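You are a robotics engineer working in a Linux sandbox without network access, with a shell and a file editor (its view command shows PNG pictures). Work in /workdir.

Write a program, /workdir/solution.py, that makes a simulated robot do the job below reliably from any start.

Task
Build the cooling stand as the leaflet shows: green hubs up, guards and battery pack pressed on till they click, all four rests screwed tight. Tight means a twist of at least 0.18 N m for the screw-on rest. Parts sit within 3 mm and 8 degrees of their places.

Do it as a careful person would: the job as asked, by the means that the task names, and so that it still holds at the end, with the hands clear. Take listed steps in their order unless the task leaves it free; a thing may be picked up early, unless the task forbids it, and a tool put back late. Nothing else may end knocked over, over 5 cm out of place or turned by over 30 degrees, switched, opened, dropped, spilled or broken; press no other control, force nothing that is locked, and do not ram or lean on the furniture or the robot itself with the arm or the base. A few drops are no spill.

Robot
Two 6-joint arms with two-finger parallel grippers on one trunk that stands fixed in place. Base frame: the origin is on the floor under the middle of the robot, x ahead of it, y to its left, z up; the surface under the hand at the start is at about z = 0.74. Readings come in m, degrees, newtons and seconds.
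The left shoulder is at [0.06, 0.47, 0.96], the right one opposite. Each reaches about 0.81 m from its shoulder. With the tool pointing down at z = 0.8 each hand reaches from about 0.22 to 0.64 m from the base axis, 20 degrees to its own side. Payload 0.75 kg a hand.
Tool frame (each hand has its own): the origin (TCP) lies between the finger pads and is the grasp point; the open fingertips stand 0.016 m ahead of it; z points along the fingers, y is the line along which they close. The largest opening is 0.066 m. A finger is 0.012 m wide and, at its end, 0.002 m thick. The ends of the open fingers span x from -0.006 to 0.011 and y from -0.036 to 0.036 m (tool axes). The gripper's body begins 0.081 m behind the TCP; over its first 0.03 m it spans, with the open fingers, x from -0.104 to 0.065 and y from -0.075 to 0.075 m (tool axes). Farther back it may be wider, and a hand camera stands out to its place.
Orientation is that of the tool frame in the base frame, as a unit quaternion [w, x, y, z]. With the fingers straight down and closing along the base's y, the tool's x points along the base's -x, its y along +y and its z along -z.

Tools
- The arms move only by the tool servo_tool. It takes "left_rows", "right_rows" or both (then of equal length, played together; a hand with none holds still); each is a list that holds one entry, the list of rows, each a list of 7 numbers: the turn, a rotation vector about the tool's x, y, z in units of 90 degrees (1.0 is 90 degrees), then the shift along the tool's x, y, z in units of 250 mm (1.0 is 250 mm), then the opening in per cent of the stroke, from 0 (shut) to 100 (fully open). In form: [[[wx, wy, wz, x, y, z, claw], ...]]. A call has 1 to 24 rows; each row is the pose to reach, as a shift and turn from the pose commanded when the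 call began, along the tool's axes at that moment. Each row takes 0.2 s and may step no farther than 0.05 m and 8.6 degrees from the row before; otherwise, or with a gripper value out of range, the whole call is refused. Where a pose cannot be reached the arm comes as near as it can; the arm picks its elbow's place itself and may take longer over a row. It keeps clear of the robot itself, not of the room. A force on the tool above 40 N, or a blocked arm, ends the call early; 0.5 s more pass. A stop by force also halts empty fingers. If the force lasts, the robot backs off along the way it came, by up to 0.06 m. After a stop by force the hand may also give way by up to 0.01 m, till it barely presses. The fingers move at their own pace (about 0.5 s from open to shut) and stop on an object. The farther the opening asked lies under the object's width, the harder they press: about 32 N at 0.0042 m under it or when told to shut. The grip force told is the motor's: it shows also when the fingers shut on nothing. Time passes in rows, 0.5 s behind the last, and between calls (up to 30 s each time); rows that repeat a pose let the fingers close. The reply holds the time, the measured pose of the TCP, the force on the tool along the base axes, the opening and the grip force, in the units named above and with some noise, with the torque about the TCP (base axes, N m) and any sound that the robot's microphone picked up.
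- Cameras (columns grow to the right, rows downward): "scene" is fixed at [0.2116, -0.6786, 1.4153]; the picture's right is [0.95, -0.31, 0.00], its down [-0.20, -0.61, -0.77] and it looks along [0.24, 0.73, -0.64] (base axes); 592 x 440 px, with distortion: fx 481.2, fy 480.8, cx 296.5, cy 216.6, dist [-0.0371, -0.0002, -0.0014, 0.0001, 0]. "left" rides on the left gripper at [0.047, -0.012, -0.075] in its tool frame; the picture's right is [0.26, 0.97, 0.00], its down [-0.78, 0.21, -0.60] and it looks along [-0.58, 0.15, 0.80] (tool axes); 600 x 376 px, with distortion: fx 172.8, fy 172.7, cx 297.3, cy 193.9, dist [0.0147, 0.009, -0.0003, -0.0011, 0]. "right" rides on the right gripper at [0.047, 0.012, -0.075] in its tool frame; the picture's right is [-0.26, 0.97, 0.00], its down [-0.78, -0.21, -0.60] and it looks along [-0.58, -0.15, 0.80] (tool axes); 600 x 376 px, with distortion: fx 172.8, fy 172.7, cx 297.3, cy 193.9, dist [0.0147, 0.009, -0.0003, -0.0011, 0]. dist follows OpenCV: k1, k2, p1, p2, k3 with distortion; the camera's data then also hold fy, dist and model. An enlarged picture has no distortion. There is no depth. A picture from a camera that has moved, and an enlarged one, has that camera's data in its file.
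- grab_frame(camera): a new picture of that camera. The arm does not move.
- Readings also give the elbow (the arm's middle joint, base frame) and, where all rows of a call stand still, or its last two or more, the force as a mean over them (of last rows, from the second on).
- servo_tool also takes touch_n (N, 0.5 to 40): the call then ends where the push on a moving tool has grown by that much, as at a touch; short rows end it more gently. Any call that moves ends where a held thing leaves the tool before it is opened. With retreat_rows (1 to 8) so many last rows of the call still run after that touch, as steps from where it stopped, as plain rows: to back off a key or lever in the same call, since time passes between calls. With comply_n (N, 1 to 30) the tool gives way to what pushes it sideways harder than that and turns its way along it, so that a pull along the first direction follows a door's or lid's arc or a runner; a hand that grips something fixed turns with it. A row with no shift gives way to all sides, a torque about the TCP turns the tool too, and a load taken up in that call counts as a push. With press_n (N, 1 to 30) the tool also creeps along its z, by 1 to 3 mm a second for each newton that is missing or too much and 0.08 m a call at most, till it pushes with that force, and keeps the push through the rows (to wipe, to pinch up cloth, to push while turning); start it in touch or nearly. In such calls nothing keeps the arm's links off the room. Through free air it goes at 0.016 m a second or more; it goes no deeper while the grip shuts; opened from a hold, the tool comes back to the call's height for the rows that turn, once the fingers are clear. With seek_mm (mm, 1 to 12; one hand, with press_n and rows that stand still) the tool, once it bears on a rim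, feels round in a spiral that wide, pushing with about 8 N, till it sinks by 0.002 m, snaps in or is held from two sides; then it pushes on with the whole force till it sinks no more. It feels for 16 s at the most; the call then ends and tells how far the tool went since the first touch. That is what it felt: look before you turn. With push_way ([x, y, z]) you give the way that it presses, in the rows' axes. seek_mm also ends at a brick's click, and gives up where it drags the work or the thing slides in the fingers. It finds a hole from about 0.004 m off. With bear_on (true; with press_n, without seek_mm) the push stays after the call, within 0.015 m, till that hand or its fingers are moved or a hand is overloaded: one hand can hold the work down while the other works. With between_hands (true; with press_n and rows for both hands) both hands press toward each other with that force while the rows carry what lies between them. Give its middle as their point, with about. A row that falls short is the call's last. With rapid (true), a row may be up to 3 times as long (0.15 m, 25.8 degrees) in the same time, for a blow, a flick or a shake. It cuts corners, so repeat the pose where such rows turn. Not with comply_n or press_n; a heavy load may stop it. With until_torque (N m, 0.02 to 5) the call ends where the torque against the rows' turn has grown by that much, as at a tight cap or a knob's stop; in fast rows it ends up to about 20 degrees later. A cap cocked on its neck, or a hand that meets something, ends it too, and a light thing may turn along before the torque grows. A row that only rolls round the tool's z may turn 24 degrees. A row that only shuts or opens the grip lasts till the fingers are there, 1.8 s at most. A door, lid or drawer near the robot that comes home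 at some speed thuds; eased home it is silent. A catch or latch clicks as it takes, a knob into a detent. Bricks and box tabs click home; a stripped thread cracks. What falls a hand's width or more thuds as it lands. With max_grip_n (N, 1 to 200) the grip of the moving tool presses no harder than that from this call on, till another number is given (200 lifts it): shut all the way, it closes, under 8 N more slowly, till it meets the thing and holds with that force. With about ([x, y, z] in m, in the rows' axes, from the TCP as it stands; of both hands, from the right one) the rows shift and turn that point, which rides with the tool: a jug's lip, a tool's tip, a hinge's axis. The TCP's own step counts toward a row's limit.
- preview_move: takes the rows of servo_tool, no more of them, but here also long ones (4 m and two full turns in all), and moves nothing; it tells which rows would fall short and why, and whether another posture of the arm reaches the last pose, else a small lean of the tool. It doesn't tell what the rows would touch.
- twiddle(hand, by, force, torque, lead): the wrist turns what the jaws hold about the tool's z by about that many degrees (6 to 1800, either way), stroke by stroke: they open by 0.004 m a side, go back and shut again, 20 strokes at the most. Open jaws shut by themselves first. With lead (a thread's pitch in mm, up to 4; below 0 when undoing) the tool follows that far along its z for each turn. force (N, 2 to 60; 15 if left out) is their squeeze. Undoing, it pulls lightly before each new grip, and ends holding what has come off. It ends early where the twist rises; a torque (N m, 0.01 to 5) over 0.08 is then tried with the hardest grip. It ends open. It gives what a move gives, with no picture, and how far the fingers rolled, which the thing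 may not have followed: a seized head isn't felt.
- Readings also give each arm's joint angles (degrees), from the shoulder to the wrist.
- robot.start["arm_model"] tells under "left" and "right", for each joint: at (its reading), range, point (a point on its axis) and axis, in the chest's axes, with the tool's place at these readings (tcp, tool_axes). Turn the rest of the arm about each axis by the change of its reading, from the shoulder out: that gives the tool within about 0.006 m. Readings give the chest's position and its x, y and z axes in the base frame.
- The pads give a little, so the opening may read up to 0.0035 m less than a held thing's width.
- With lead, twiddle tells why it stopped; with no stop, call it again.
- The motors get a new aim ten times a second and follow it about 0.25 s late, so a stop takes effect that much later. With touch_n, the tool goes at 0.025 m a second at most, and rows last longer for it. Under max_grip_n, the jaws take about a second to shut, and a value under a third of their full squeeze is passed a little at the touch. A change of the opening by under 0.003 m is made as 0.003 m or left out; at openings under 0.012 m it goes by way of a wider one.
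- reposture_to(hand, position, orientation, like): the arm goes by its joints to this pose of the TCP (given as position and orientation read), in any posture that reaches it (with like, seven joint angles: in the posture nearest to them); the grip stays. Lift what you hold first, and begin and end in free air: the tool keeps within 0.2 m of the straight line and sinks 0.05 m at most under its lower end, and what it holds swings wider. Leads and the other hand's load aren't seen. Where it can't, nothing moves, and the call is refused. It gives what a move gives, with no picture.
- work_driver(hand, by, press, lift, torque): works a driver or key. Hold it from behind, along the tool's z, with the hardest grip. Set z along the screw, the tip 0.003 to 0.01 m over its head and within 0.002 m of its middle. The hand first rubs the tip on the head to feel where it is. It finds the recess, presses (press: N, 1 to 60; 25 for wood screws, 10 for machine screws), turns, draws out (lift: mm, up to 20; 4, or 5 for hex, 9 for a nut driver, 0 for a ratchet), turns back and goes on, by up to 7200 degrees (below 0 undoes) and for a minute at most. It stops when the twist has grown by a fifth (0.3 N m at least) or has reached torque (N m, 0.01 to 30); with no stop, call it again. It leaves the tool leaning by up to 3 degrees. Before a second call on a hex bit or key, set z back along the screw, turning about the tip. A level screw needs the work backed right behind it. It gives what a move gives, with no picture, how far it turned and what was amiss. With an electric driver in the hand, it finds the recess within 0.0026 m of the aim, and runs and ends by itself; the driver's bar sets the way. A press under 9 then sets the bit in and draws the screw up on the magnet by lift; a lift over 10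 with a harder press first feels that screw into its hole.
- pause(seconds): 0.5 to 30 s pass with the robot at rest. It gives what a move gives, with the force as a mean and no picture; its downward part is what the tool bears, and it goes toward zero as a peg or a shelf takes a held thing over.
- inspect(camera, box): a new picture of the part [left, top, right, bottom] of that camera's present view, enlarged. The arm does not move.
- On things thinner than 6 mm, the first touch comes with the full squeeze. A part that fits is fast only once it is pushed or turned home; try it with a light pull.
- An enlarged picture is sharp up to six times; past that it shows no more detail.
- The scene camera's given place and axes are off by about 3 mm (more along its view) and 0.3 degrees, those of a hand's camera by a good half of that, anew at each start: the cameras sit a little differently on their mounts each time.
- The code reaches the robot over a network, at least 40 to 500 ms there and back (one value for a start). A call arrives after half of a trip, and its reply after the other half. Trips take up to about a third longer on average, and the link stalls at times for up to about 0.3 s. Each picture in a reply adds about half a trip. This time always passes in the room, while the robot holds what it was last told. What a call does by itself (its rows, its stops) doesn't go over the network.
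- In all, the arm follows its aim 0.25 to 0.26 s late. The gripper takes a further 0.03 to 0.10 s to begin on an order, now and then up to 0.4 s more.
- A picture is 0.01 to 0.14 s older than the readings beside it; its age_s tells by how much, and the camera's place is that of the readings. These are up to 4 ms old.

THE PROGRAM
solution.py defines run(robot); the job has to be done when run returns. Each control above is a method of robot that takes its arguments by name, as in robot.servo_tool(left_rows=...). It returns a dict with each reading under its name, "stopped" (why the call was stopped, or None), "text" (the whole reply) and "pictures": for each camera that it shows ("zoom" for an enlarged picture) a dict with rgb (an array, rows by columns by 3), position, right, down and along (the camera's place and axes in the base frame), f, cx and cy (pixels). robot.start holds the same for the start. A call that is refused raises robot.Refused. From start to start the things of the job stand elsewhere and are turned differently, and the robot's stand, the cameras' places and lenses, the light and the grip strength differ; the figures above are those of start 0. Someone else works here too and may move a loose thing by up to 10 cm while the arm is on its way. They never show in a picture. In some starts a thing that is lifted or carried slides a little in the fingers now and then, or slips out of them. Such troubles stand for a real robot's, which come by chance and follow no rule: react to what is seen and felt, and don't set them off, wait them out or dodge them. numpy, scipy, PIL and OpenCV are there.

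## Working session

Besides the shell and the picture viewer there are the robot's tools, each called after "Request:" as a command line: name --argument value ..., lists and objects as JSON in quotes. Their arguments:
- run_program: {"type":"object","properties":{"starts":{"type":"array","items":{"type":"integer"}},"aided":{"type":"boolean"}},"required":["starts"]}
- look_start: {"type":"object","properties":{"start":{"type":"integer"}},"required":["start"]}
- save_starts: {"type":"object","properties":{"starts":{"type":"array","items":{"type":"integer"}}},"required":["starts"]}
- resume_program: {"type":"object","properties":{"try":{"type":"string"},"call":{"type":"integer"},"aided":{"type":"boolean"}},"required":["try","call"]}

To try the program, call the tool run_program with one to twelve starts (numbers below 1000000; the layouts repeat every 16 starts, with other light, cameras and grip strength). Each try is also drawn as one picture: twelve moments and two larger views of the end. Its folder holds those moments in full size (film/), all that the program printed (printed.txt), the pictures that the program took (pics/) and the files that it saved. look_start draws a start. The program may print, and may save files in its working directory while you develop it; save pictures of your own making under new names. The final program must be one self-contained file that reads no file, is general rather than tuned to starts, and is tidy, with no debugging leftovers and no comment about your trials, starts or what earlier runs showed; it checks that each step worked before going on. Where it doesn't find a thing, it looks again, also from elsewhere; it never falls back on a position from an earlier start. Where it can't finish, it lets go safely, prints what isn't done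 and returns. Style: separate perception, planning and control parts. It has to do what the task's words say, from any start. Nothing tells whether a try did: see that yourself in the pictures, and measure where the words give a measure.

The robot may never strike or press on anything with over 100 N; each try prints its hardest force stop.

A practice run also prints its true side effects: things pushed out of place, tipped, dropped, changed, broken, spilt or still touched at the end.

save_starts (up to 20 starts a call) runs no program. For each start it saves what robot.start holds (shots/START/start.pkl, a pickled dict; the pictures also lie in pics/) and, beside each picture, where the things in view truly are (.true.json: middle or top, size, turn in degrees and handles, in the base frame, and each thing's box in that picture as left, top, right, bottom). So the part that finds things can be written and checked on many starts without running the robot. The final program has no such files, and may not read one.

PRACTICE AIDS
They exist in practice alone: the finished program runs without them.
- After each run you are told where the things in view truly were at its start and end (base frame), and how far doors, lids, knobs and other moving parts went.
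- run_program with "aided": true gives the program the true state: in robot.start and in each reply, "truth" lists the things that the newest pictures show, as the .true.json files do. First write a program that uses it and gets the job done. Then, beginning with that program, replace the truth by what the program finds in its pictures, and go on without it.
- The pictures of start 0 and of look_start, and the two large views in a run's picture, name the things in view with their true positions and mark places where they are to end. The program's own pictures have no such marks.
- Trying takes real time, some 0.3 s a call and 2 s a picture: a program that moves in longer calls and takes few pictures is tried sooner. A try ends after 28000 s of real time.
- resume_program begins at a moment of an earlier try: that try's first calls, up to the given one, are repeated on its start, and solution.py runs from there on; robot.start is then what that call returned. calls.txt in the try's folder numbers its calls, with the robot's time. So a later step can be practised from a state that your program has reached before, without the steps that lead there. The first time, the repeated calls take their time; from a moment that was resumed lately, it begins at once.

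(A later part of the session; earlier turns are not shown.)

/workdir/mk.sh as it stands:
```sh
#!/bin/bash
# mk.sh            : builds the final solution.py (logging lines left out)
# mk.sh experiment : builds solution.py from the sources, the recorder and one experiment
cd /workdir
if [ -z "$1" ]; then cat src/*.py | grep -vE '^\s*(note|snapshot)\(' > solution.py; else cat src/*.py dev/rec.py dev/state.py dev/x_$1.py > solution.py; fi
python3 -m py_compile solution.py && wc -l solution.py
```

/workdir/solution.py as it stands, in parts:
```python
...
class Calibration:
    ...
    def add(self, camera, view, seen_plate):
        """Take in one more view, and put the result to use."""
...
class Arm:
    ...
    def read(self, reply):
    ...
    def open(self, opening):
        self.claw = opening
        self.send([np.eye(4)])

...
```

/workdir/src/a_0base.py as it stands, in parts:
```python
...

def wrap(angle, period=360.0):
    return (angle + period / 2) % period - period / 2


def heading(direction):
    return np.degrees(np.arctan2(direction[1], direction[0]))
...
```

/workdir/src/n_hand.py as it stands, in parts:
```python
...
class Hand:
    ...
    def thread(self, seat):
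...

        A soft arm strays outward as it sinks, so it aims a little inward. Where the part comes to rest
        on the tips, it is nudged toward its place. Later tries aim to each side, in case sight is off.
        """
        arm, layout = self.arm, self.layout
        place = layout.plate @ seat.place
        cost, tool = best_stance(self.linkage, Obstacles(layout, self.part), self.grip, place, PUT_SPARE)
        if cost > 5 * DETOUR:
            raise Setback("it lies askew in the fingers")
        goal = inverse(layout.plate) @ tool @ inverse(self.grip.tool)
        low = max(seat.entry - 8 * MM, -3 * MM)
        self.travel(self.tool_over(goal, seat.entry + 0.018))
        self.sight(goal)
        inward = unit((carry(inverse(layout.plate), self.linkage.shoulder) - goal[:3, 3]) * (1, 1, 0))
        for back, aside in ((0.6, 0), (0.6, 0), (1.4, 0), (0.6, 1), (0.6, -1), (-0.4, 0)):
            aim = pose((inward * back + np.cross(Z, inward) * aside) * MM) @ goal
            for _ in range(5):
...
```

```bash
cd /workdir && sed -i 's/raise Setback("it lies askew in the fingers")/raise Setback("there is no room to put it in as it is held")/' src/n_hand.py && ./mk.sh && cat > /tmp/unused.py <<'EOF'
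import ast, re, collections
src = open('/workdir/solution.py').read()
tree = ast.parse(src)
loads = collections.Counter()
for n in ast.walk(tree):
    if isinstance(n, ast.Name) and isinstance(n.ctx, ast.Load): loads[n.id] += 1
    if isinstance(n, ast.Attribute) and isinstance(n.ctx, ast.Load): loads[n.attr] += 1
defs = set()
for n in ast.walk(tree):
    if isinstance(n, (ast.FunctionDef, ast.ClassDef)): defs.add(n.name)
    if isinstance(n, ast.Attribute) and isinstance(n.ctx, ast.Store): defs.add(n.attr)
    if isinstance(n, (ast.Import, ast.ImportFrom)):
        for a in n.names: defs.add(a.asname or a.name)
for holder in [tree] + [n for n in ast.walk(tree) if isinstance(n, ast.ClassDef)]:
    for st in holder.body:
        if isinstance(st, (ast.Assign, ast.AnnAssign)):
            for t in ast.walk(st):
                if isinstance(t, ast.Name) and isinstance(t.ctx, ast.Store): defs.add(t.id)
print('unused globals/attrs:', sorted(d for d in defs if not loads[d] and not d.startswith('__')))
for f in ast.walk(tree):
    if isinstance(f, ast.FunctionDef):
        st = {n.id for n in ast.walk(f) if isinstance(n, ast.Name) and isinstance(n.ctx, ast.Store)}
        st |= {a.arg for a in f.args.args}
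        ld = {n.id for n in ast.walk(f) if isinstance(n, ast.Name) and isinstance(n.ctx, ast.Load)}
        un = [s for s in st - ld if s not in ('_', 'self')]
        if un: print(f.name, f.lineno, un)
import builtins
stores = {n.id for n in ast.walk(tree) if isinstance(n, ast.Name) and isinstance(n.ctx, ast.Store)} | defs
stores |= {a.arg for n in ast.walk(tree) if isinstance(n, ast.arguments) for a in n.args + n.kwonlyargs + [x for x in (n.vararg, n.kwarg) if x]}
stores |= {n.name for n in ast.walk(tree) if isinstance(n, ast.ExceptHandler) and n.name}
print('undefined:', sorted({n.id for n in ast.walk(tree) if isinstance(n, ast.Name)} - stores - set(dir(builtins))))
EOF
python3 /tmp/unused.py; diff <(cat src/*.py) solution.py; md5sum solution.py
```

```text
2147 solution.py
unused globals/attrs: ['_', 'wrap']
undefined: []
1614d1613
<         note('picked', opening=arm.opening, err=(arm.tool - place @ grip.tool)[:3, 3] / MM)
1687d1685
<         note('miss', err=miss / MM, tilt=spin_of(swing(Z, self.part.place[:3, 2])), f=self.arm.force)
1694d1691
<         note('probe', below=depth / MM, miss=miss / MM)
1736d1732
<                     note('press', F=force, f=self.arm.force, heard=self.arm.sounds)
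1767d1762
<         note('tighten', tw=np.array(twists) * 100, op=self.arm.opening)
1798d1792
<             note('stroke', h=height / MM, top=top() / MM, off=(arm.tool - stroke.tool(top()))[:3, 3] / MM, drift=drift / MM)
1807d1800
<                 note('tight', twist=twists.max())
1817d1809
<                 note('turned', done=done + angle, f=arm.force, op=arm.opening)
1935d1926
<         note('regain', score=fit.score, moved=(fit.place - layout.plate)[:3, 3] / MM)
2025d2015
<                     note('setback', why=str(setback))
2028d2017
<                 snapshot(self.bench, 'step', done=len(self.done))
2055d2043
<             note('strokeplan', side=stroke.side, length=stroke.length, lean=angle_between(stroke.grip.tool[:3, 2], -Z))
2066d2053
<             note('plan', shape='battery pack', side=move.side, final=move.final, cost=move.cost, at=move.part.middle / MM, lean=angle_between(move.put[:3, 2], -Z), q=self.bench.linkages[move.side].angles(move.put))
2084d2070
<         note('plan', shape=seat.shape.name, side=move.side, final=move.final, cost=move.cost, at=move.part.middle / MM, lean=angle_between(move.put[:3, 2], -Z), q=self.bench.linkages[move.side].angles(move.put))
2116d2101
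<         note('seated', shape=shape.name, score=fit.score, count=fit.count, off=(fit.place - seat.place)[:3, 3] / MM)
54ab1fd138d71bb3cfd29decf01775cb  solution.py
```

```bash
cd /workdir && grep -n "wrap" src/*.py dev/*.py | head; python3 - <<'EOF'
import re
p='/workdir/src/a_0base.py'
s=open(p).read()
old='''def wrap(angle, period=360.0):
    return (angle + period / 2) % period - period / 2


'''
assert old in s
open(p,'w').write(s.replace(old,''))
EOF
./mk.sh && python3 /tmp/unused.py && awk 'length>120' solution.py | wc -l && md5sum solution.py && cp solution.py final_candidate.py.txt
```

```text
src/a_0base.py:90:def wrap(angle, period=360.0):
dev/bat2.py:15:            out.append('%d:%s y%.1f'%(n,m.round(1),wrap(heading(B[:3,0]),180)))
2143 solution.py
unused globals/attrs: ['_']
undefined: []
0
2ff645c1ecb42b19870c299d59acd4ca  solution.py
```

Request:
run_program --starts '[100,101,102,103,104,105,106,107,108,109,112,113]' --aided false

```text
start 100: the program ran to its end; ended at 1758 s after 1118 calls; force stops 0; side effects: none; picture: runs/038_start100/film.png
truly, at the start (base frame, m): stand plate middle [0.525, 0.15, 0.784], turned -90.0 degrees; dust filter middle [0.38, 0.245, 0.756], turned -90.0 degrees; quiet case fan middle [0.471, 0.557, 0.757], turned 94.0 degrees; dust filter middle [0.392, 0.16, 0.756], turned -73.0 degrees; quiet case fan middle [0.504, 0.355, 0.759], turned 88.0 degrees; dust filter middle [0.367, 0.052, 0.756], turned -149.0 degrees; quiet case fan middle [0.662, 0.531, 0.753], turned -68.0 degrees; spacer post middle [0.516, -0.221, 0.771], turned 31.0 degrees; spacer post middle [0.537, -0.092, 0.771], turned -50.0 degrees; spacer post middle [0.38, -0.213, 0.771], turned -163.0 degrees;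 spacer post middle [0.567, -0.164, 0.771], turned 29.0 degrees; finger guard middle [0.572, 0.48, 0.756], turned -25.0 degrees; finger guard middle [0.382, 0.36, 0.756], turned 32.0 degrees; finger guard middle [0.374, 0.623, 0.744], turned -146.0 degrees; screw-on rest middle [0.343, -0.029, 0.76], turned 173.0 degrees; screw-on rest middle [0.448, -0.227, 0.76], turned 114.0 degrees
truly, at the end (base frame, m): stand plate middle [0.52, 0.148, 0.784], turned -90.0 degrees; dust filter middle [0.544, 0.07, 0.772], turned 180.0 degrees; quiet case fan middle [0.545, 0.148, 0.784], turned -1.0 degrees; dust filter middle [0.545, 0.148, 0.772], turned 0.0 degrees; quiet case fan middle [0.545, 0.227, 0.784], turned 90.0 degrees; dust filter middle [0.545, 0.226, 0.772], turned -90.0 degrees; quiet case fan middle [0.544, 0.071, 0.784], turned -90.0 degrees; spacer post middle [0.578, 0.284, 0.787], turned 104.0 degrees; spacer post middle [0.464, 0.013, 0.787], turned -35.0 degrees; spacer post middle [0.576, 0.012, 0.787], turned -3.0 degrees; spacer post middle [0.466, 0.285, 0.787], turned 148.0 degrees; finger guard middle [0.544, 0.148, 0.797], turned 0.0 degrees; finger guard middle [0.544, 0.07, 0.797], turned 180.0 degrees; finger guard middle [0.545, 0.226, 0.797], turned 180.0 degrees; screw-on rest middle [0.576, 0.012, 0.814], turned 112.0 degrees; screw-on rest middle [0.464, 0.013, 0.814], turned 118.0 degrees
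spacer post: it is not where it was
The cooling stand is built.

start 101: the program ran to its end; ended at 1920 s after 1013 calls; force stops 0; side effects: none; picture: runs/038_start101/film.png
truly, at the start (base frame, m): stand plate middle [0.525, 0.05, 0.784], turned -90.0 degrees; dust filter middle [0.38, 0.145, 0.756], turned -90.0 degrees; quiet case fan middle [0.44, 0.461, 0.757], turned -138.0 degrees; dust filter middle [0.388, -0.035, 0.756], turned -106.0 degrees; quiet case fan middle [0.471, 0.313, 0.759], turned -54.0 degrees; dust filter middle [0.362, -0.153, 0.756], turned -87.0 degrees; quiet case fan middle [0.615, 0.341, 0.759], turned 20.0 degrees; spacer post middle [0.411, -0.267, 0.771], turned 71.0 degrees; spacer post middle [0.396, -0.219, 0.771], turned 67.0 degrees; spacer post middle [0.579, -0.331, 0.771], turned -50.0 degrees; spacer post middle [0.619, -0.147, 0.771], turned 92.0 degrees; finger guard middle [0.536, 0.494, 0.744], turned 167.0 degrees; finger guard middle [0.62, 0.415, 0.756], turned -91.0 degrees; finger guard middle [0.376, 0.225, 0.756], turned -120.0 degrees; screw-on rest middle [0.353, -0.231, 0.76], turned -91.0 degrees; screw-on rest middle [0.568, -0.284, 0.76], turned 73.0 degrees
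truly, at the end (base frame, m): stand plate middle [0.517, 0.048, 0.784], turned -92.0 degrees; dust filter middle [0.544, 0.126, 0.772], turned -2.0 degrees; quiet case fan middle [0.544, 0.125, 0.784], turned 178.0 degrees; dust filter middle [0.541, 0.048, 0.772], turned -2.0 degrees; quiet case fan middle [0.541, 0.048, 0.784], turned 178.0 degrees; dust filter middle [0.538, -0.03, 0.772], turned 88.0 degrees; quiet case fan middle [0.538, -0.03, 0.784], turned -92.0 degrees; spacer post middle [0.578, 0.182, 0.787], turned 129.0 degrees; spacer post middle [0.467, 0.186, 0.787], turned 149.0 degrees; finger guard middle [0.541, 0.047, 0.797], turned -2.0 degrees; finger guard middle [0.544, 0.125, 0.797], turned -92.0 degrees; finger guard middle [0.537, -0.03, 0.797], turned 177.0 degrees; screw-on rest middle [0.455, -0.085, 0.814], turned -98.0 degrees; screw-on rest middle [0.578, 0.182, 0.814], turned 140.0 degrees; screw-on rest middle [0.466, 0.187, 0.814], turned -80.0 degrees; yellow battery pack middle [0.472, 0.05, 0.779], turned -93.0 degrees
The cooling stand is built.

start 102: the program ran to its end; ended at 1639 s after 1040 calls; force stops 0; side effects: none; picture: runs/038_start102/film.png
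truly, at the start (base frame, m): stand plate middle [0.525, 0.05, 0.784], turned -90.0 degrees; dust filter middle [0.371, 0.091, 0.756], turned 106.0 degrees; quiet case fan middle [0.374, 0.203, 0.759], turned -8.0 degrees; dust filter middle [0.365, -0.019, 0.756], turned -22.0 degrees; quiet case fan middle [0.511, 0.273, 0.759], turned -177.0 degrees; dust filter middle [0.381, -0.117, 0.756], turned -74.0 degrees; quiet case fan middle [0.599, 0.39, 0.759], turned 24.0 degrees; spacer post middle [0.626, -0.289, 0.771], turned -98.0 degrees; spacer post middle [0.563, -0.313, 0.771], turned -154.0 degrees; spacer post middle [0.614, -0.132, 0.771], turned -114.0 degrees; spacer post middle [0.47, -0.151, 0.771], turned 136.0 degrees; finger guard middle [0.472, 0.468, 0.752], turned -49.0 degrees; finger guard middle [0.461, 0.36, 0.756], turned -163.0 degrees; finger guard middle [0.616, 0.473, 0.751], turned 12.0 degrees; screw-on rest middle [0.669, -0.24, 0.748], turned -142.0 degrees; screw-on rest middle [0.489, -0.23, 0.76], turned -44.0 degrees
truly, at the end (base frame, m): stand plate middle [0.521, 0.048, 0.784], turned -90.0 degrees; dust filter middle [0.545, 0.126, 0.772], turned -180.0 degrees; quiet case fan middle [0.545, 0.048, 0.784], turned -90.0 degrees; dust filter middle [0.545, 0.048, 0.772], turned 90.0 degrees; quiet case fan middle [0.545, 0.126, 0.784], turned -180.0 degrees; dust filter middle [0.544, -0.03, 0.772], turned 0.0 degrees; quiet case fan middle [0.545, -0.03, 0.784], turned -90.0 degrees; spacer post middle [0.577, -0.088, 0.787], turned -82.0 degrees; spacer post middle [0.576, 0.184, 0.787], turned -79.0 degrees; spacer post middle [0.465, 0.184, 0.787], turned -55.0 degrees; spacer post middle [0.465, -0.088, 0.787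], turned 136.0 degrees; finger guard middle [0.545, 0.126, 0.797], turned -90.0 degrees; finger guard middle [0.545, -0.03, 0.797], turned 90.0 degrees; finger guard middle [0.545, 0.048, 0.797], turned -90.0 degrees; screw-on rest middle [0.464, 0.184, 0.814], turned -73.0 degrees; screw-on rest middle [0.577, -0.088, 0.814], turned -60.0 degrees
The cooling stand is built.

start 103: the program ran to its end; ended at 1895 s after 1033 calls; force stops 0; side effects: none; picture: runs/038_start103/film.png
truly, at the start (base frame, m): stand plate middle [0.525, 0.1, 0.784], turned -90.0 degrees; dust filter middle [0.407, 0.209, 0.756], turned 75.0 degrees; quiet case fan middle [0.495, 0.522, 0.754], turned 106.0 degrees; dust filter middle [0.372, 0.119, 0.756], turned -45.0 degrees; quiet case fan middle [0.66, 0.391, 0.754], turned 42.0 degrees; dust filter middle [0.402, -0.019, 0.756], turned -113.0 degrees; quiet case fan middle [0.581, 0.534, 0.754], turned -38.0 degrees; spacer post middle [0.539, -0.259, 0.771], turned 130.0 degrees; spacer post middle [0.338, 0.059, 0.771], turned -167.0 degrees; spacer post middle [0.567, -0.32, 0.75], turned 180.0 degrees; spacer post middle [0.572, -0.091, 0.771], turned 10.0 degrees; finger guard middle [0.368, 0.388, 0.756], turned 151.0 degrees; finger guard middle [0.573, 0.361, 0.756], turned -36.0 degrees; finger guard middle [0.349, 0.549, 0.744], turned 76.0 degrees; screw-on rest middle [0.67, -0.196, 0.748], turned -107.0 degrees; screw-on rest middle [0.575, -0.211, 0.76], turned 67.0 degrees
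truly, at the end (base frame, m): stand plate middle [0.519, 0.099, 0.784], turned -91.0 degrees; dust filter middle [0.542, 0.02, 0.772], turned 89.0 degrees; quiet case fan middle [0.543, 0.098, 0.784], turned 89.0 degrees; dust filter middle [0.544, 0.176, 0.772], turned -2.0 degrees; quiet case fan middle [0.542, 0.02, 0.784], turned 89.0 degrees; dust filter middle [0.543, 0.098, 0.772], turned -91.0 degrees; quiet case fan middle [0.544, 0.176, 0.784], turned -91.0 degrees; spacer post middle [0.572, -0.038, 0.787], turned -126.0 degrees; spacer post middle [0.577, 0.233, 0.787], turned -138.0 degrees; spacer post middle [0.465, 0.235, 0.787], turned 33.0 degrees; spacer post middle [0.46, -0.037, 0.787], turned 23.0 degrees; finger guard middle [0.544, 0.176, 0.797], turned 179.0 degrees; finger guard middle [0.543, 0.098, 0.797], turned -1.0 degrees; finger guard middle [0.541, 0.02, 0.797], turned 179.0 degrees; screw-on rest middle [0.465, 0.235, 0.814], turned -115.0 degrees; screw-on rest middle [0.46, -0.036, 0.814], turned 77.0 degrees
fan: it is not where it was
battery pack: stopped in row 8 (left hand): the held thing left the tool; the commanded pose is now the measured one
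spacer post: stopped in row 8 (right hand): the held thing left the tool; the commanded pose is now the measured one
The cooling stand is built.

start 104: the program ran to its end; ended at 1562 s after 1020 calls; force stops 0; side effects: none; picture: runs/038_start104/film.png
truly, at the start (base frame, m): stand plate middle [0.525, 0.05, 0.784], turned -90.0 degrees; dust filter middle [0.355, 0.135, 0.756], turned 85.0 degrees; quiet case fan middle [0.352, 0.435, 0.759], turned 174.0 degrees; dust filter middle [0.425, 0.307, 0.756], turned 92.0 degrees; quiet case fan middle [0.522, 0.474, 0.754], turned -27.0 degrees; dust filter middle [0.359, -0.073, 0.756], turned 121.0 degrees; quiet case fan middle [0.555, 0.386, 0.759], turned -62.0 degrees; spacer post middle [0.522, -0.146, 0.771], turned -37.0 degrees; spacer post middle [0.571, -0.327, 0.771], turned 141.0 degrees; spacer post middle [0.626, 0.109, 0.771], turned 7.0 degrees; spacer post middle [0.652, -0.319, 0.75], turned 86.0 degrees; finger guard middle [0.433, 0.466, 0.753], turned -42.0 degrees; finger guard middle [0.708, 0.444, 0.744], turned -49.0 degrees; finger guard middle [0.501, 0.264, 0.756], turned 156.0 degrees; screw-on rest middle [0.659, -0.196, 0.748], turned -46.0 degrees; screw-on rest middle [0.356, -0.192, 0.76], turned -136.0 degrees
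truly, at the end (base frame, m): stand plate middle [0.52, 0.048, 0.784], turned -91.0 degrees; dust filter middle [0.544, 0.048, 0.772], turned -90.0 degrees; quiet case fan middle [0.544, 0.048, 0.784], turned -1.0 degrees; dust filter middle [0.545, 0.126, 0.772], turned 89.0 degrees; quiet case fan middle [0.545, 0.126, 0.784], turned -91.0 degrees; dust filter middle [0.543, -0.03, 0.772], turned 179.0 degrees; quiet case fan middle [0.543, -0.03, 0.784], turned 179.0 degrees; spacer post middle [0.462, -0.086, 0.787], turned -24.0 degrees; spacer post middle [0.574, -0.088, 0.787], turned 155.0 degrees; spacer post middle [0.578, 0.184, 0.787], turned 6.0 degrees; spacer post middle [0.466, 0.185, 0.787], turned -163.0 degrees; finger guard middle [0.545, 0.126, 0.797], turned -91.0 degrees; finger guard middle [0.543, -0.03, 0.797], turned -91.0 degrees; finger guard middle [0.544, 0.048, 0.797], turned -90.0 degrees; screw-on rest middle [0.466, 0.185, 0.814], turned 6.0 degrees; screw-on rest middle [0.574, -0.088, 0.814], turned -167.0 degrees
The cooling stand is built.

start 105: the program ran to its end; ended at 1850 s after 1019 calls; force stops 0; side effects: none; picture: runs/038_start105/film.png
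truly, at the start (base frame, m): stand plate middle [0.525, 0.05, 0.784], turned -90.0 degrees; dust filter middle [0.392, 0.132, 0.756], turned -118.0 degrees; quiet case fan middle [0.492, 0.371, 0.759], turned -119.0 degrees; dust filter middle [0.4, 0.056, 0.756], turned -94.0 degrees; quiet case fan middle [0.572, 0.36, 0.759], turned -177.0 degrees; dust filter middle [0.383, -0.018, 0.756], turned 160.0 degrees; quiet case fan middle [0.579, 0.254, 0.759], turned 56.0 degrees; spacer post middle [0.653, -0.263, 0.759], turned -31.0 degrees; spacer post middle [0.652, -0.221, 0.75], turned 81.0 degrees; spacer post middle [0.565, -0.268, 0.771], turned 30.0 degrees; spacer post middle [0.447, -0.155, 0.771], turned -153.0 degrees; finger guard middle [0.498, 0.525, 0.744], turned 152.0 degrees; finger guard middle [0.374, 0.358, 0.756], turned -65.0 degrees; finger guard middle [0.707, 0.419, 0.744], turned 159.0 degrees; screw-on rest middle [0.502, -0.164, 0.76], turned -16.0 degrees; screw-on rest middle [0.596, -0.324, 0.76], turned -143.0 degrees
truly, at the end (base frame, m): stand plate middle [0.52, 0.05, 0.784], turned -91.0 degrees; dust filter middle [0.546, 0.128, 0.772], turned -91.0 degrees; quiet case fan middle [0.544, 0.05, 0.784], turned 89.0 degrees; dust filter middle [0.543, -0.028, 0.772], turned 179.0 degrees; quiet case fan middle [0.542, -0.028, 0.784], turned 89.0 degrees; dust filter middle [0.544, 0.05, 0.772], turned -91.0 degrees; quiet case fan middle [0.546, 0.128, 0.784], turned 89.0 degrees; spacer post middle [0.574, -0.087, 0.787], turned -17.0 degrees; spacer post middle [0.467, 0.187, 0.787], turned -92.0 degrees; spacer post middle [0.461, -0.084, 0.787], turned 50.0 degrees; spacer post middle [0.579, 0.185, 0.787], turned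 -117.0 degrees; finger guard middle [0.546, 0.128, 0.797], turned 179.0 degrees; finger guard middle [0.544, 0.05, 0.797], turned 89.0 degrees; finger guard middle [0.543, -0.028, 0.797], turned 89.0 degrees; screw-on rest middle [0.574, -0.087, 0.814], turned -32.0 degrees; screw-on rest middle [0.579, 0.185, 0.814], turned -75.0 degrees
dust filter: it is not where it was
The cooling stand is built.

start 106: the program ran to its end; ended at 1923 s after 1050 calls; force stops 1, the hardest at 40 N; side effects: none; picture: runs/038_start106/film.png
truly, at the start (base frame, m): stand plate middle [0.525, 0.05, 0.784], turned -90.0 degrees; dust filter middle [0.395, 0.204, 0.756], turned -63.0 degrees; quiet case fan middle [0.548, 0.466, 0.756], turned 117.0 degrees; dust filter middle [0.365, 0.081, 0.756], turned -156.0 degrees; quiet case fan middle [0.435, 0.3, 0.759], turned 169.0 degrees; dust filter middle [0.373, -0.093, 0.756], turned -52.0 degrees; quiet case fan middle [0.676, 0.384, 0.747], turned 24.0 degrees; spacer post middle [0.403, -0.21, 0.771], turned 80.0 degrees; spacer post middle [0.339, -0.021, 0.771], turned -54.0 degrees; spacer post middle [0.652, -0.228, 0.759], turned 76.0 degrees; spacer post middle [0.52, -0.233, 0.771], turned -107.0 degrees; finger guard middle [0.35, 0.499, 0.744], turned 16.0 degrees; finger guard middle [0.579, 0.303, 0.756], turned -161.0 degrees; finger guard middle [0.575, 0.385, 0.756], turned -90.0 degrees; screw-on rest middle [0.564, -0.165, 0.76], turned -56.0 degrees; screw-on rest middle [0.352, -0.241, 0.76], turned -25.0 degrees
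truly, at the end (base frame, m): stand plate middle [0.518, 0.049, 0.784], turned -91.0 degrees; dust filter middle [0.542, 0.049, 0.772], turned 89.0 degrees; quiet case fan middle [0.544, 0.127, 0.784], turned 89.0 degrees; dust filter middle [0.544, 0.127, 0.772], turned -91.0 degrees; quiet case fan middle [0.542, 0.049, 0.784], turned -2.0 degrees; dust filter middle [0.54, -0.029, 0.772], turned -2.0 degrees; quiet case fan middle [0.54, -0.029, 0.784], turned -2.0 degrees; spacer post middle [0.458, -0.085, 0.787], turned 79.0 degrees; spacer post middle [0.577, 0.184, 0.787], turned -28.0 degrees; spacer post middle [0.466, 0.187, 0.787], turned 134.0 degrees; spacer post middle [0.571, -0.088, 0.787], turned -112.0 degrees; finger guard middle [0.542, 0.049, 0.797], turned 178.0 degrees; finger guard middle [0.54, -0.029, 0.797], turned 88.0 degrees; finger guard middle [0.544, 0.127, 0.797], turned -91.0 degrees; screw-on rest middle [0.465, 0.187, 0.814], turned 0.0 degrees; screw-on rest middle [0.458, -0.085, 0.814], turned -48.0 degrees
battery pack: it lies on its side
battery pack: it did not click
spacer post: it is not where it was
The cooling stand is built.

start 107: the program ran to its end; ended at 1554 s after 969 calls; force stops 0; side effects: none; picture: runs/038_start107/film.png
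truly, at the start (base frame, m): stand plate middle [0.525, 0.05, 0.784], turned -90.0 degrees; dust filter middle [0.385, 0.205, 0.756], turned 126.0 degrees; quiet case fan middle [0.46, 0.363, 0.759], turned 119.0 degrees; dust filter middle [0.367, 0.067, 0.756], turned -179.0 degrees; quiet case fan middle [0.365, 0.301, 0.759], turned 136.0 degrees; dust filter middle [0.38, -0.045, 0.756], turned -90.0 degrees; quiet case fan middle [0.463, 0.458, 0.757], turned -64.0 degrees; spacer post middle [0.407, -0.096, 0.771], turned -88.0 degrees; spacer post middle [0.466, -0.259, 0.771], turned 140.0 degrees; spacer post middle [0.539, -0.132, 0.771], turned 36.0 degrees; spacer post middle [0.451, -0.322, 0.771], turned -109.0 degrees; finger guard middle [0.385, 0.385, 0.756], turned -90.0 degrees; finger guard middle [0.579, 0.459, 0.754], turned 11.0 degrees; finger guard middle [0.577, 0.253, 0.756], turned -144.0 degrees; screw-on rest middle [0.56, -0.345, 0.76], turned -127.0 degrees; screw-on rest middle [0.373, -0.262, 0.76], turned -52.0 degrees
truly, at the end (base frame, m): stand plate middle [0.522, 0.048, 0.784], turned -91.0 degrees; dust filter middle [0.548, 0.126, 0.772], turned 179.0 degrees; quiet case fan middle [0.547, 0.048, 0.784], turned -91.0 degrees; dust filter middle [0.547, 0.048, 0.772], turned -1.0 degrees; quiet case fan middle [0.545, -0.03, 0.784], turned 89.0 degrees; dust filter middle [0.545, -0.03, 0.772], turned -91.0 degrees; quiet case fan middle [0.548, 0.126, 0.784], turned 179.0 degrees; spacer post middle [0.581, 0.183, 0.787], turned -106.0 degrees; spacer post middle [0.576, -0.089, 0.787], turned 139.0 degrees; spacer post middle [0.469, 0.185, 0.787], turned 91.0 degrees; spacer post middle [0.464, -0.086, 0.787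], turned -80.0 degrees; finger guard middle [0.546, 0.048, 0.797], turned 89.0 degrees; finger guard middle [0.548, 0.126, 0.797], turned -91.0 degrees; finger guard middle [0.545, -0.03, 0.797], turned 179.0 degrees; screw-on rest middle [0.576, -0.089, 0.814], turned -120.0 degrees; screw-on rest middle [0.581, 0.183, 0.814], turned 0.0 degrees
spacer post: it is not where it was
The cooling stand is built.

start 108: the program ran to its end; ended at 1428 s after 932 calls; force stops 0; side effects: none; picture: runs/038_start108/film.png
truly, at the start (base frame, m): stand plate middle [0.475, 0.05, 0.784], turned -90.0 degrees; dust filter middle [0.605, 0.331, 0.751], turned -64.0 degrees; quiet case fan middle [0.341, 0.153, 0.759], turned -24.0 degrees; dust filter middle [0.352, 0.06, 0.756], turned -157.0 degrees; quiet case fan middle [0.423, 0.307, 0.759], turned -171.0 degrees; dust filter middle [0.323, -0.215, 0.756], turned 100.0 degrees; quiet case fan middle [0.404, 0.464, 0.756], turned 128.0 degrees; spacer post middle [0.616, -0.234, 0.759], turned 131.0 degrees; spacer post middle [0.421, -0.235, 0.771], turned -114.0 degrees; spacer post middle [0.571, -0.21, 0.771], turned 177.0 degrees; spacer post middle [0.367, -0.278, 0.771], turned 83.0 degrees; finger guard middle [0.388, 0.38, 0.756], turned -71.0 degrees; finger guard middle [0.333, 0.283, 0.756], turned 144.0 degrees; finger guard middle [0.52, 0.459, 0.754], turned 109.0 degrees; screw-on rest middle [0.304, -0.096, 0.76], turned -35.0 degrees; screw-on rest middle [0.504, -0.292, 0.76], turned 12.0 degrees
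truly, at the end (base frame, m): stand plate middle [0.467, 0.05, 0.784], turned -92.0 degrees; dust filter middle [0.492, 0.049, 0.772], turned -92.0 degrees; quiet case fan middle [0.491, 0.049, 0.784], turned -3.0 degrees; dust filter middle [0.495, 0.127, 0.772], turned -92.0 degrees; quiet case fan middle [0.488, -0.029, 0.784], turned -92.0 degrees; dust filter middle [0.488, -0.029, 0.772], turned -2.0 degrees; quiet case fan middle [0.495, 0.127, 0.784], turned 88.0 degrees; spacer post middle [0.417, 0.189, 0.787], turned 174.0 degrees; spacer post middle [0.529, 0.184, 0.787], turned -57.0 degrees; spacer post middle [0.405, -0.084, 0.787], turned -172.0 degrees; spacer post middle [0.518, -0.088, 0.787], turned 95.0 degrees; finger guard middle [0.488, -0.029, 0.797], turned -2.0 degrees; finger guard middle [0.494, 0.127, 0.797], turned 178.0 degrees; finger guard middle [0.491, 0.049, 0.797], turned -2.0 degrees; screw-on rest middle [0.517, -0.088, 0.814], turned -64.0 degrees; screw-on rest middle [0.417, 0.188, 0.814], turned 61.0 degrees
fan: there is no room to put it in as it is held
screw-on rest: it is not where it was
The cooling stand is built.

start 109: the program ran to its end; ended at 1482 s after 971 calls; force stops 0; side effects: none; picture: runs/038_start109/film.png
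truly, at the start (base frame, m): stand plate middle [0.475, 0.1, 0.784], turned -90.0 degrees; dust filter middle [0.324, 0.255, 0.756], turned 132.0 degrees; quiet case fan middle [0.429, 0.527, 0.754], turned -150.0 degrees; dust filter middle [0.337, 0.359, 0.756], turned -118.0 degrees; quiet case fan middle [0.568, 0.434, 0.759], turned 119.0 degrees; dust filter middle [0.378, -0.252, 0.756], turned -170.0 degrees; quiet case fan middle [0.304, 0.121, 0.759], turned -99.0 degrees; spacer post middle [0.55, -0.225, 0.771], turned 29.0 degrees; spacer post middle [0.485, -0.201, 0.771], turned 26.0 degrees; spacer post middle [0.302, -0.235, 0.771], turned -83.0 degrees; spacer post middle [0.484, -0.139, 0.771], turned 11.0 degrees; finger guard middle [0.436, 0.432, 0.756], turned -62.0 degrees; finger guard middle [0.556, 0.518, 0.752], turned -80.0 degrees; finger guard middle [0.54, 0.323, 0.756], turned -35.0 degrees; screw-on rest middle [0.495, -0.255, 0.76], turned -3.0 degrees; screw-on rest middle [0.302, 0.016, 0.76], turned -180.0 degrees
truly, at the end (base frame, m): stand plate middle [0.474, 0.1, 0.784], turned -90.0 degrees; dust filter middle [0.498, 0.1, 0.772], turned -180.0 degrees; quiet case fan middle [0.498, 0.178, 0.784], turned -90.0 degrees; dust filter middle [0.498, 0.178, 0.772], turned -90.0 degrees; quiet case fan middle [0.499, 0.1, 0.784], turned 90.0 degrees; dust filter middle [0.498, 0.022, 0.772], turned 0.0 degrees; quiet case fan middle [0.498, 0.022, 0.784], turned -180.0 degrees; spacer post middle [0.418, -0.036, 0.787], turned 44.0 degrees; spacer post middle [0.53, -0.036, 0.787], turned 41.0 degrees; spacer post middle [0.529, 0.236, 0.787], turned -34.0 degrees; spacer post middle [0.418, 0.236, 0.787], turned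 59.0 degrees; finger guard middle [0.499, 0.022, 0.797], turned 0.0 degrees; finger guard middle [0.498, 0.1, 0.797], turned 0.0 degrees; finger guard middle [0.498, 0.178, 0.797], turned 0.0 degrees; screw-on rest middle [0.418, 0.236, 0.814], turned 54.0 degrees; screw-on rest middle [0.53, 0.236, 0.814], turned -153.0 degrees
dust filter: there is no room to put it in as it is held
dust filter: there is no room to put it in as it is held
dust filter: there is no room to put it in as it is held
dust filter: there is no room to put it in as it is held
finger guard: it is not where it was
The cooling stand is built.

start 112: the program ran to its end; ended at 1715 s after 1154 calls; force stops 0; side effects: none; picture: runs/038_start112/film.png
truly, at the start (base frame, m): stand plate middle [0.526, 0.064, 0.784], turned -90.0 degrees; dust filter middle [0.374, 0.165, 0.756], turned -71.0 degrees; quiet case fan middle [0.381, 0.272, 0.759], turned 85.0 degrees; dust filter middle [0.367, -0.005, 0.756], turned 32.0 degrees; quiet case fan middle [0.45, 0.383, 0.759], turned -2.0 degrees; dust filter middle [0.361, -0.248, 0.756], turned 145.0 degrees; quiet case fan middle [0.569, 0.324, 0.759], turned 82.0 degrees; spacer post middle [0.398, 0.098, 0.771], turned 119.0 degrees; spacer post middle [0.378, -0.186, 0.771], turned -129.0 degrees; spacer post middle [0.624, -0.24, 0.771], turned -101.0 degrees; spacer post middle [0.423, -0.117, 0.771], turned 74.0 degrees; finger guard middle [0.372, 0.379, 0.756], turned 138.0 degrees; finger guard middle [0.498, 0.503, 0.744], turned 112.0 degrees; finger guard middle [0.64, 0.437, 0.755], turned -18.0 degrees; screw-on rest middle [0.464, -0.24, 0.76], turned 28.0 degrees; screw-on rest middle [0.56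, -0.309, 0.76], turned -27.0 degrees
truly, at the end (base frame, m): stand plate middle [0.523, 0.063, 0.784], turned -96.0 degrees; dust filter middle [0.547, 0.06, 0.772], turned 174.0 degrees; quiet case fan middle [0.538, -0.017, 0.784], turned -6.0 degrees; dust filter middle [0.555, 0.138, 0.772], turned 84.0 degrees; quiet case fan middle [0.547, 0.06, 0.784], turned 174.0 degrees; dust filter middle [0.539, -0.017, 0.772], turned 174.0 degrees; quiet case fan middle [0.555, 0.138, 0.784], turned 84.0 degrees; spacer post middle [0.593, 0.192, 0.787], turned 128.0 degrees; spacer post middle [0.453, -0.067, 0.787], turned -137.0 degrees; spacer post middle [0.482, 0.204, 0.787], turned -31.0 degrees; spacer post middle [0.564, -0.079, 0.787], turned 69.0 degrees; finger guard middle [0.555, 0.138, 0.797], turned 174.0 degrees; finger guard middle [0.539, -0.017, 0.797], turned 84.0 degrees; finger guard middle [0.547, 0.06, 0.797], turned -7.0 degrees; screw-on rest middle [0.564, -0.079, 0.814], turned 21.0 degrees; screw-on rest middle [0.453, -0.066, 0.814], turned -13.0 degrees
fan: it is not where it was
screw-on rest: stopped in row 11 (left hand): the held thing left the tool; the commanded pose is now the measured one
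screw-on rest: a pose is out of reach
The cooling stand is built.

start 113: the program ran to its end; ended at 1995 s after 981 calls; force stops 0; side effects: none; picture: runs/038_start113/film.png
truly, at the start (base frame, m): stand plate middle [0.525, 0.05, 0.784], turned -90.0 degrees; dust filter middle [0.578, 0.314, 0.756], turned 148.0 degrees; quiet case fan middle [0.371, 0.346, 0.759], turned -10.0 degrees; dust filter middle [0.38, 0.05, 0.756], turned -90.0 degrees; quiet case fan middle [0.495, 0.279, 0.759], turned -69.0 degrees; dust filter middle [0.38, -0.045, 0.756], turned -90.0 degrees; quiet case fan middle [0.572, 0.454, 0.758], turned -180.0 degrees; spacer post middle [0.676, -0.257, 0.759], turned 96.0 degrees; spacer post middle [0.52, -0.254, 0.771], turned 101.0 degrees; spacer post middle [0.457, -0.193, 0.771], turned 124.0 degrees; spacer post middle [0.381, -0.265, 0.771], turned -28.0 degrees; finger guard middle [0.36, 0.419, 0.756], turned -84.0 degrees; finger guard middle [0.473, 0.365, 0.756], turned -12.0 degrees; finger guard middle [0.353, 0.498, 0.744], turned 21.0 degrees; screw-on rest middle [0.361, -0.124, 0.76], turned -100.0 degrees; screw-on rest middle [0.519, -0.164, 0.76], turned -40.0 degrees
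truly, at the end (base frame, m): stand plate middle [0.52, 0.049, 0.784], turned -91.0 degrees; dust filter middle [0.546, 0.126, 0.772], turned 179.0 degrees; quiet case fan middle [0.546, 0.126, 0.784], turned -1.0 degrees; dust filter middle [0.543, -0.029, 0.772], turned -91.0 degrees; quiet case fan middle [0.545, 0.048, 0.784], turned 89.0 degrees; dust filter middle [0.545, 0.048, 0.772], turned -91.0 degrees; quiet case fan middle [0.543, -0.029, 0.784], turned -1.0 degrees; spacer post middle [0.467, 0.186, 0.787], turned 164.0 degrees; spacer post middle [0.462, -0.086, 0.787], turned 115.0 degrees; spacer post middle [0.579, 0.183, 0.787], turned -178.0 degrees; spacer post middle [0.574, -0.088, 0.787], turned -30.0 degrees; finger guard middle [0.544, 0.048, 0.797], turned 89.0 degrees; finger guard middle [0.546, 0.126, 0.797], turned -1.0 degrees; finger guard middle [0.543, -0.03, 0.797], turned -91.0 degrees; screw-on rest middle [0.467, 0.186, 0.814], turned 64.0 degrees; screw-on rest middle [0.462, -0.086, 0.814], turned -30.0 degrees
fan: it is not where it was
finger guard: stopped in row 3 (left hand): the held thing left the tool; the commanded pose is now the measured one
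The cooling stand is built.
```

```bash
cd /workdir && md5sum solution.py && ls runs/038_start106 runs/038_start106/film && head -c 1500 runs/038_start106/calls.txt && echo && for d in runs/038_*; do echo "$d snaps: $(grep -c -i -E 'snap|click' $d/calls.txt) thud: $(grep -c -i thud $d/calls.txt) crack: $(grep -c -i crack $d/calls.txt) stop: $(grep -c -i stop $d/calls.txt)"; done
```

```text
2ff645c1ecb42b19870c299d59acd4ca  solution.py
runs/038_start106:
calls.txt
film
film.png
pics
printed.txt
solution.py

runs/038_start106/film:
00_0s.png
01_52s.png
02_96s.png
03_182s.png
04_287s.png
05_444s.png
06_653s.png
07_810s.png
08_1001s.png
09_1303s.png
10_1602s.png
11_1923s.png
1 3.3 s servo_tool
2 5.7 s servo_tool
3 6.0 s inspect
4 6.8 s inspect
5 9.9 s servo_tool
6 10.2 s inspect
7 13.2 s servo_tool
8 13.5 s inspect
9 17.5 s servo_tool
10 17.8 s inspect
11 20.8 s servo_tool
12 21.1 s inspect
13 23.8 s servo_tool
14 24.1 s inspect
15 27.3 s servo_tool
16 27.6 s inspect
17 30.4 s servo_tool
18 30.6 s inspect
19 34.1 s servo_tool
20 38.1 s servo_tool
21 38.4 s inspect
22 39.2 s inspect
23 41.2 s servo_tool
24 41.4 s inspect
25 44.6 s servo_tool
26 44.9 s inspect
27 49.0 s servo_tool
28 49.3 s inspect
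29 52.4 s servo_tool
30 52.7 s inspect
31 55.5 s servo_tool
32 55.8 s inspect
33 59.1 s servo_tool
34 59.4 s inspect
35 62.1 s servo_tool
36 62.4 s inspect
37 64.1 s servo_tool
38 67.2 s servo_tool
39 67.5 s inspect
40 68.4 s inspect
41 69.1 s inspect
42 69.8 s inspect
43 70.5 s inspect
44 70.9 s inspect
45 71.4 s inspect
46 71.9 s inspect
47 72.3 s inspect
48 74.9 s servo_tool
49 75.2 s inspect
50 76.1 s inspect
51 76.7 s inspect
52 77.2 s inspect
53 77.9 s inspect
54 78.5 s inspect
55 79.2 s inspect
56 79.7 s inspect
57 80.2 s inspect
58 82.9 s servo_tool
59 83.2 s inspect
60 84.3 s inspect
61 84.9 s inspect
62 85.6 s inspect
63 86.3 s inspect
64 88.7 s servo_tool
65 89.0 s inspect
66 89.8 s inspect
67 90.4 s inspect
68 91.1 s inspect
69 91.6 s inspect
70 92.1 s inspect
71 92.8 s inspect
72 96.3 s servo_tool
73 97.5 s servo_tool
74 99.7 s servo_tool
75 100.0 s inspect
76 100.9 s inspect
77 101.4 s inspect
78 101.9 s inspect
79 104.8 s servo_tool
80 105
runs/038_start100 snaps: 0 thud: 0 crack: 0 stop: 0
runs/038_start101 snaps: 0 thud: 0 crack: 0 stop: 0
runs/038_start102 snaps: 0 thud: 0 crack: 0 stop: 0
runs/038_start103 snaps: 0 thud: 0 crack: 0 stop: 0
runs/038_start104 snaps: 0 thud: 0 crack: 0 stop: 0
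runs/038_start105 snaps: 0 thud: 0 crack: 0 stop: 0
runs/038_start106 snaps: 0 thud: 0 crack: 0 stop: 0
runs/038_start107 snaps: 0 thud: 0 crack: 0 stop: 0
runs/038_start108 snaps: 0 thud: 0 crack: 0 stop: 0
runs/038_start109 snaps: 0 thud: 0 crack: 0 stop: 0
runs/038_start112 snaps: 0 thud: 0 crack: 0 stop: 0
runs/038_start113 snaps: 0 thud: 0 crack: 0 stop: 0
```

View /workdir/runs/038_start112/film.png

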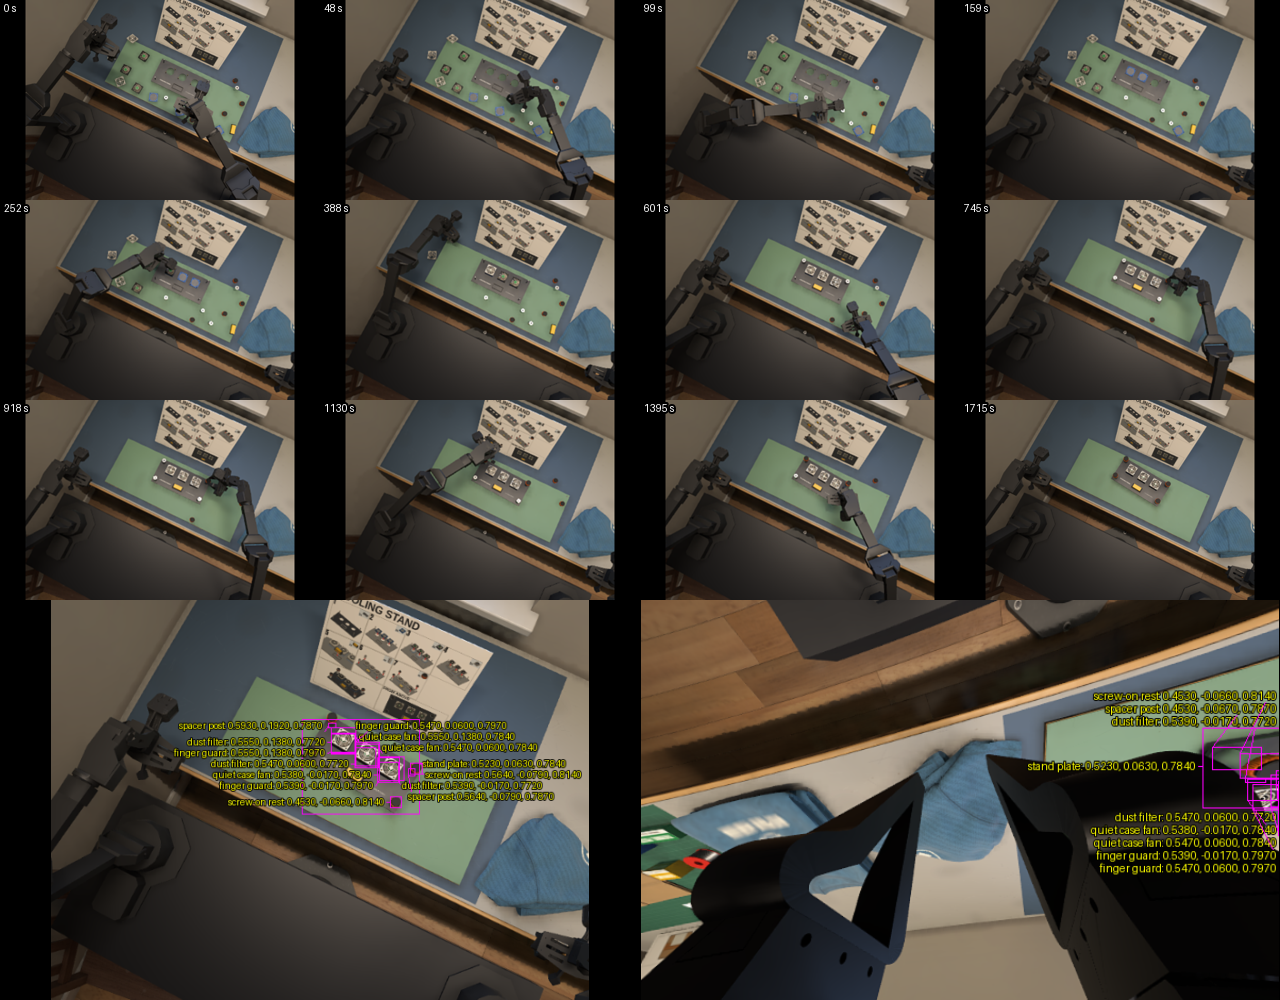

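View /workdir/runs/038_start106/film.png

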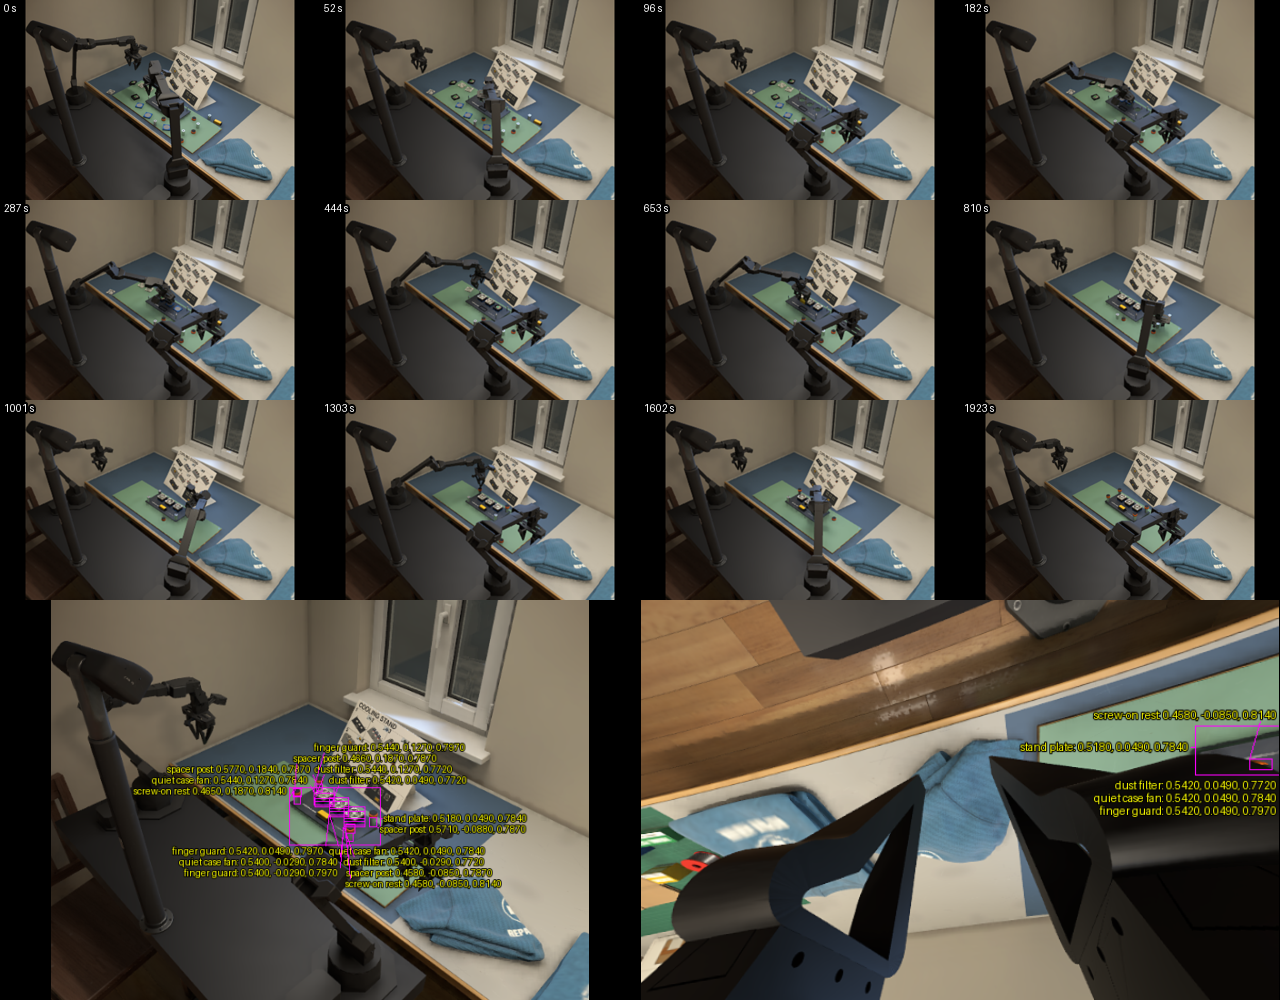

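```bash
cd /workdir && for d in runs/038_*; do cmp -s $d/solution.py solution.py && s=same || s=DIFF; echo "$d $s pics: $(ls $d/pics | wc -l) last: $(ls $d/pics | tail -2 | tr '\n' ' ') $(ls $d/film | tail -1)"; done; python3 -c "
from PIL import Image
import glob
print(Image.open(sorted(glob.glob('runs/038_start106/film/*.png'))[-1]).size)"; ls runs/038_start106/pics | head -8; awk '{print $4,$5,$6,$7}' runs/038_start106/calls.txt | sort | uniq -c
```

```text
runs/038_start100 same pics: 606 last: 997_zoom.json 997_zoom.png  11_1758s.png
runs/038_start101 same pics: 600 last: 998_zoom.json 998_zoom.png  11_1920s.png
runs/038_start102 same pics: 606 last: 997_zoom.json 997_zoom.png  11_1639s.png
runs/038_start103 same pics: 596 last: 999_zoom.json 999_zoom.png  11_1895s.png
runs/038_start104 same pics: 586 last: 996_zoom.json 996_zoom.png  11_1562s.png
runs/038_start105 same pics: 602 last: 999_zoom.json 999_zoom.png  11_1850s.png
runs/038_start106 same pics: 612 last: 996_zoom.json 996_zoom.png  11_1923s.png
runs/038_start107 same pics: 574 last: 994_zoom.json 994_zoom.png  11_1554s.png
runs/038_start108 same pics: 564 last: 991_zoom.json 991_zoom.png  11_1428s.png
runs/038_start109 same pics: 616 last: 995_zoom.json 995_zoom.png  11_1482s.png
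runs/038_start112 same pics: 634 last: 995_zoom.json 995_zoom.png  11_1715s.png
runs/038_start113 same pics: 582 last: 999_zoom.json 999_zoom.png  11_1995s.png
(640, 400)
000_left.json
000_left.png
000_right.json
000_right.png
000_scene.json
000_scene.png
004_zoom.json
004_zoom.png
    303 inspect   
    747 servo_tool   
```

```bash
cd /workdir && cat > dev/endsheet.py <<'EOF'
import glob, os, re, sys, json
import numpy as np, cv2
pat = sys.argv[1]
rows = []
for d in sorted(glob.glob(f'/workdir/runs/{pat}')):
    last = sorted(glob.glob(d + '/film/*.png'))[-1]
    im = cv2.imread(last)
    hsv = cv2.cvtColor(im, cv2.COLOR_BGR2HSV)
    b, g, r = [np.log(im[..., i] + 12.0) for i in range(3)]
    m = ((2 * g - r - b) > 0.3).astype(np.uint8)
    m = cv2.morphologyEx(m, cv2.MORPH_OPEN, np.ones((5, 5), np.uint8))
    ys, xs = np.nonzero(m)
    cx, cy = int((xs.min() + xs.max()) / 2), int((ys.min() + ys.max()) / 2) - 5
    crop = im[max(0, cy - 60):cy + 60, max(0, cx - 80):cx + 80]
    crop = cv2.resize(crop, (480, 360), interpolation=cv2.INTER_CUBIC)
    crop = np.clip(crop * 1.3, 0, 255).astype(np.uint8)
    cv2.putText(crop, d.split('start')[-1], (5, 25), 0, 0.9, (0, 255, 255), 2)
    rows.append(crop)
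sheet = np.vstack([np.hstack(rows[i:i + 4]) for i in range(0, len(rows), 4)])
cv2.imwrite('/workdir/dev/endsheet.png', sheet)
tiles = []
for d in sorted(glob.glob(f'/workdir/runs/{pat}')):
    pics = sorted(glob.glob(d + '/pics/*_zoom.png'), key=lambda p: int(os.path.basename(p).split('_')[0]))
    im = cv2.resize(cv2.imread(pics[-1]), (480, 300))
    cv2.putText(im, d.split('start')[-1], (5, 25), 0, 0.9, (0, 255, 255), 2)
    tiles.append(im)
cv2.imwrite('/workdir/dev/lastzoom.png', np.vstack([np.hstack(tiles[i:i + 4]) for i in range(0, len(tiles), 4)]))
EOF
python3 dev/endsheet.py '038_*' && cat runs/038_start106/pics/996_zoom.json
```

```text
{"position": [0.502, -0.0684, 0.8979], "right": [0.3123, -0.949, 0.0445], "down": [-0.781, -0.2298, 0.5807], "along": [-0.5408, -0.2162, -0.8129], "f": 256.3, "cx": 306.5, "cy": 220.1, "age_s": 0.084}
```

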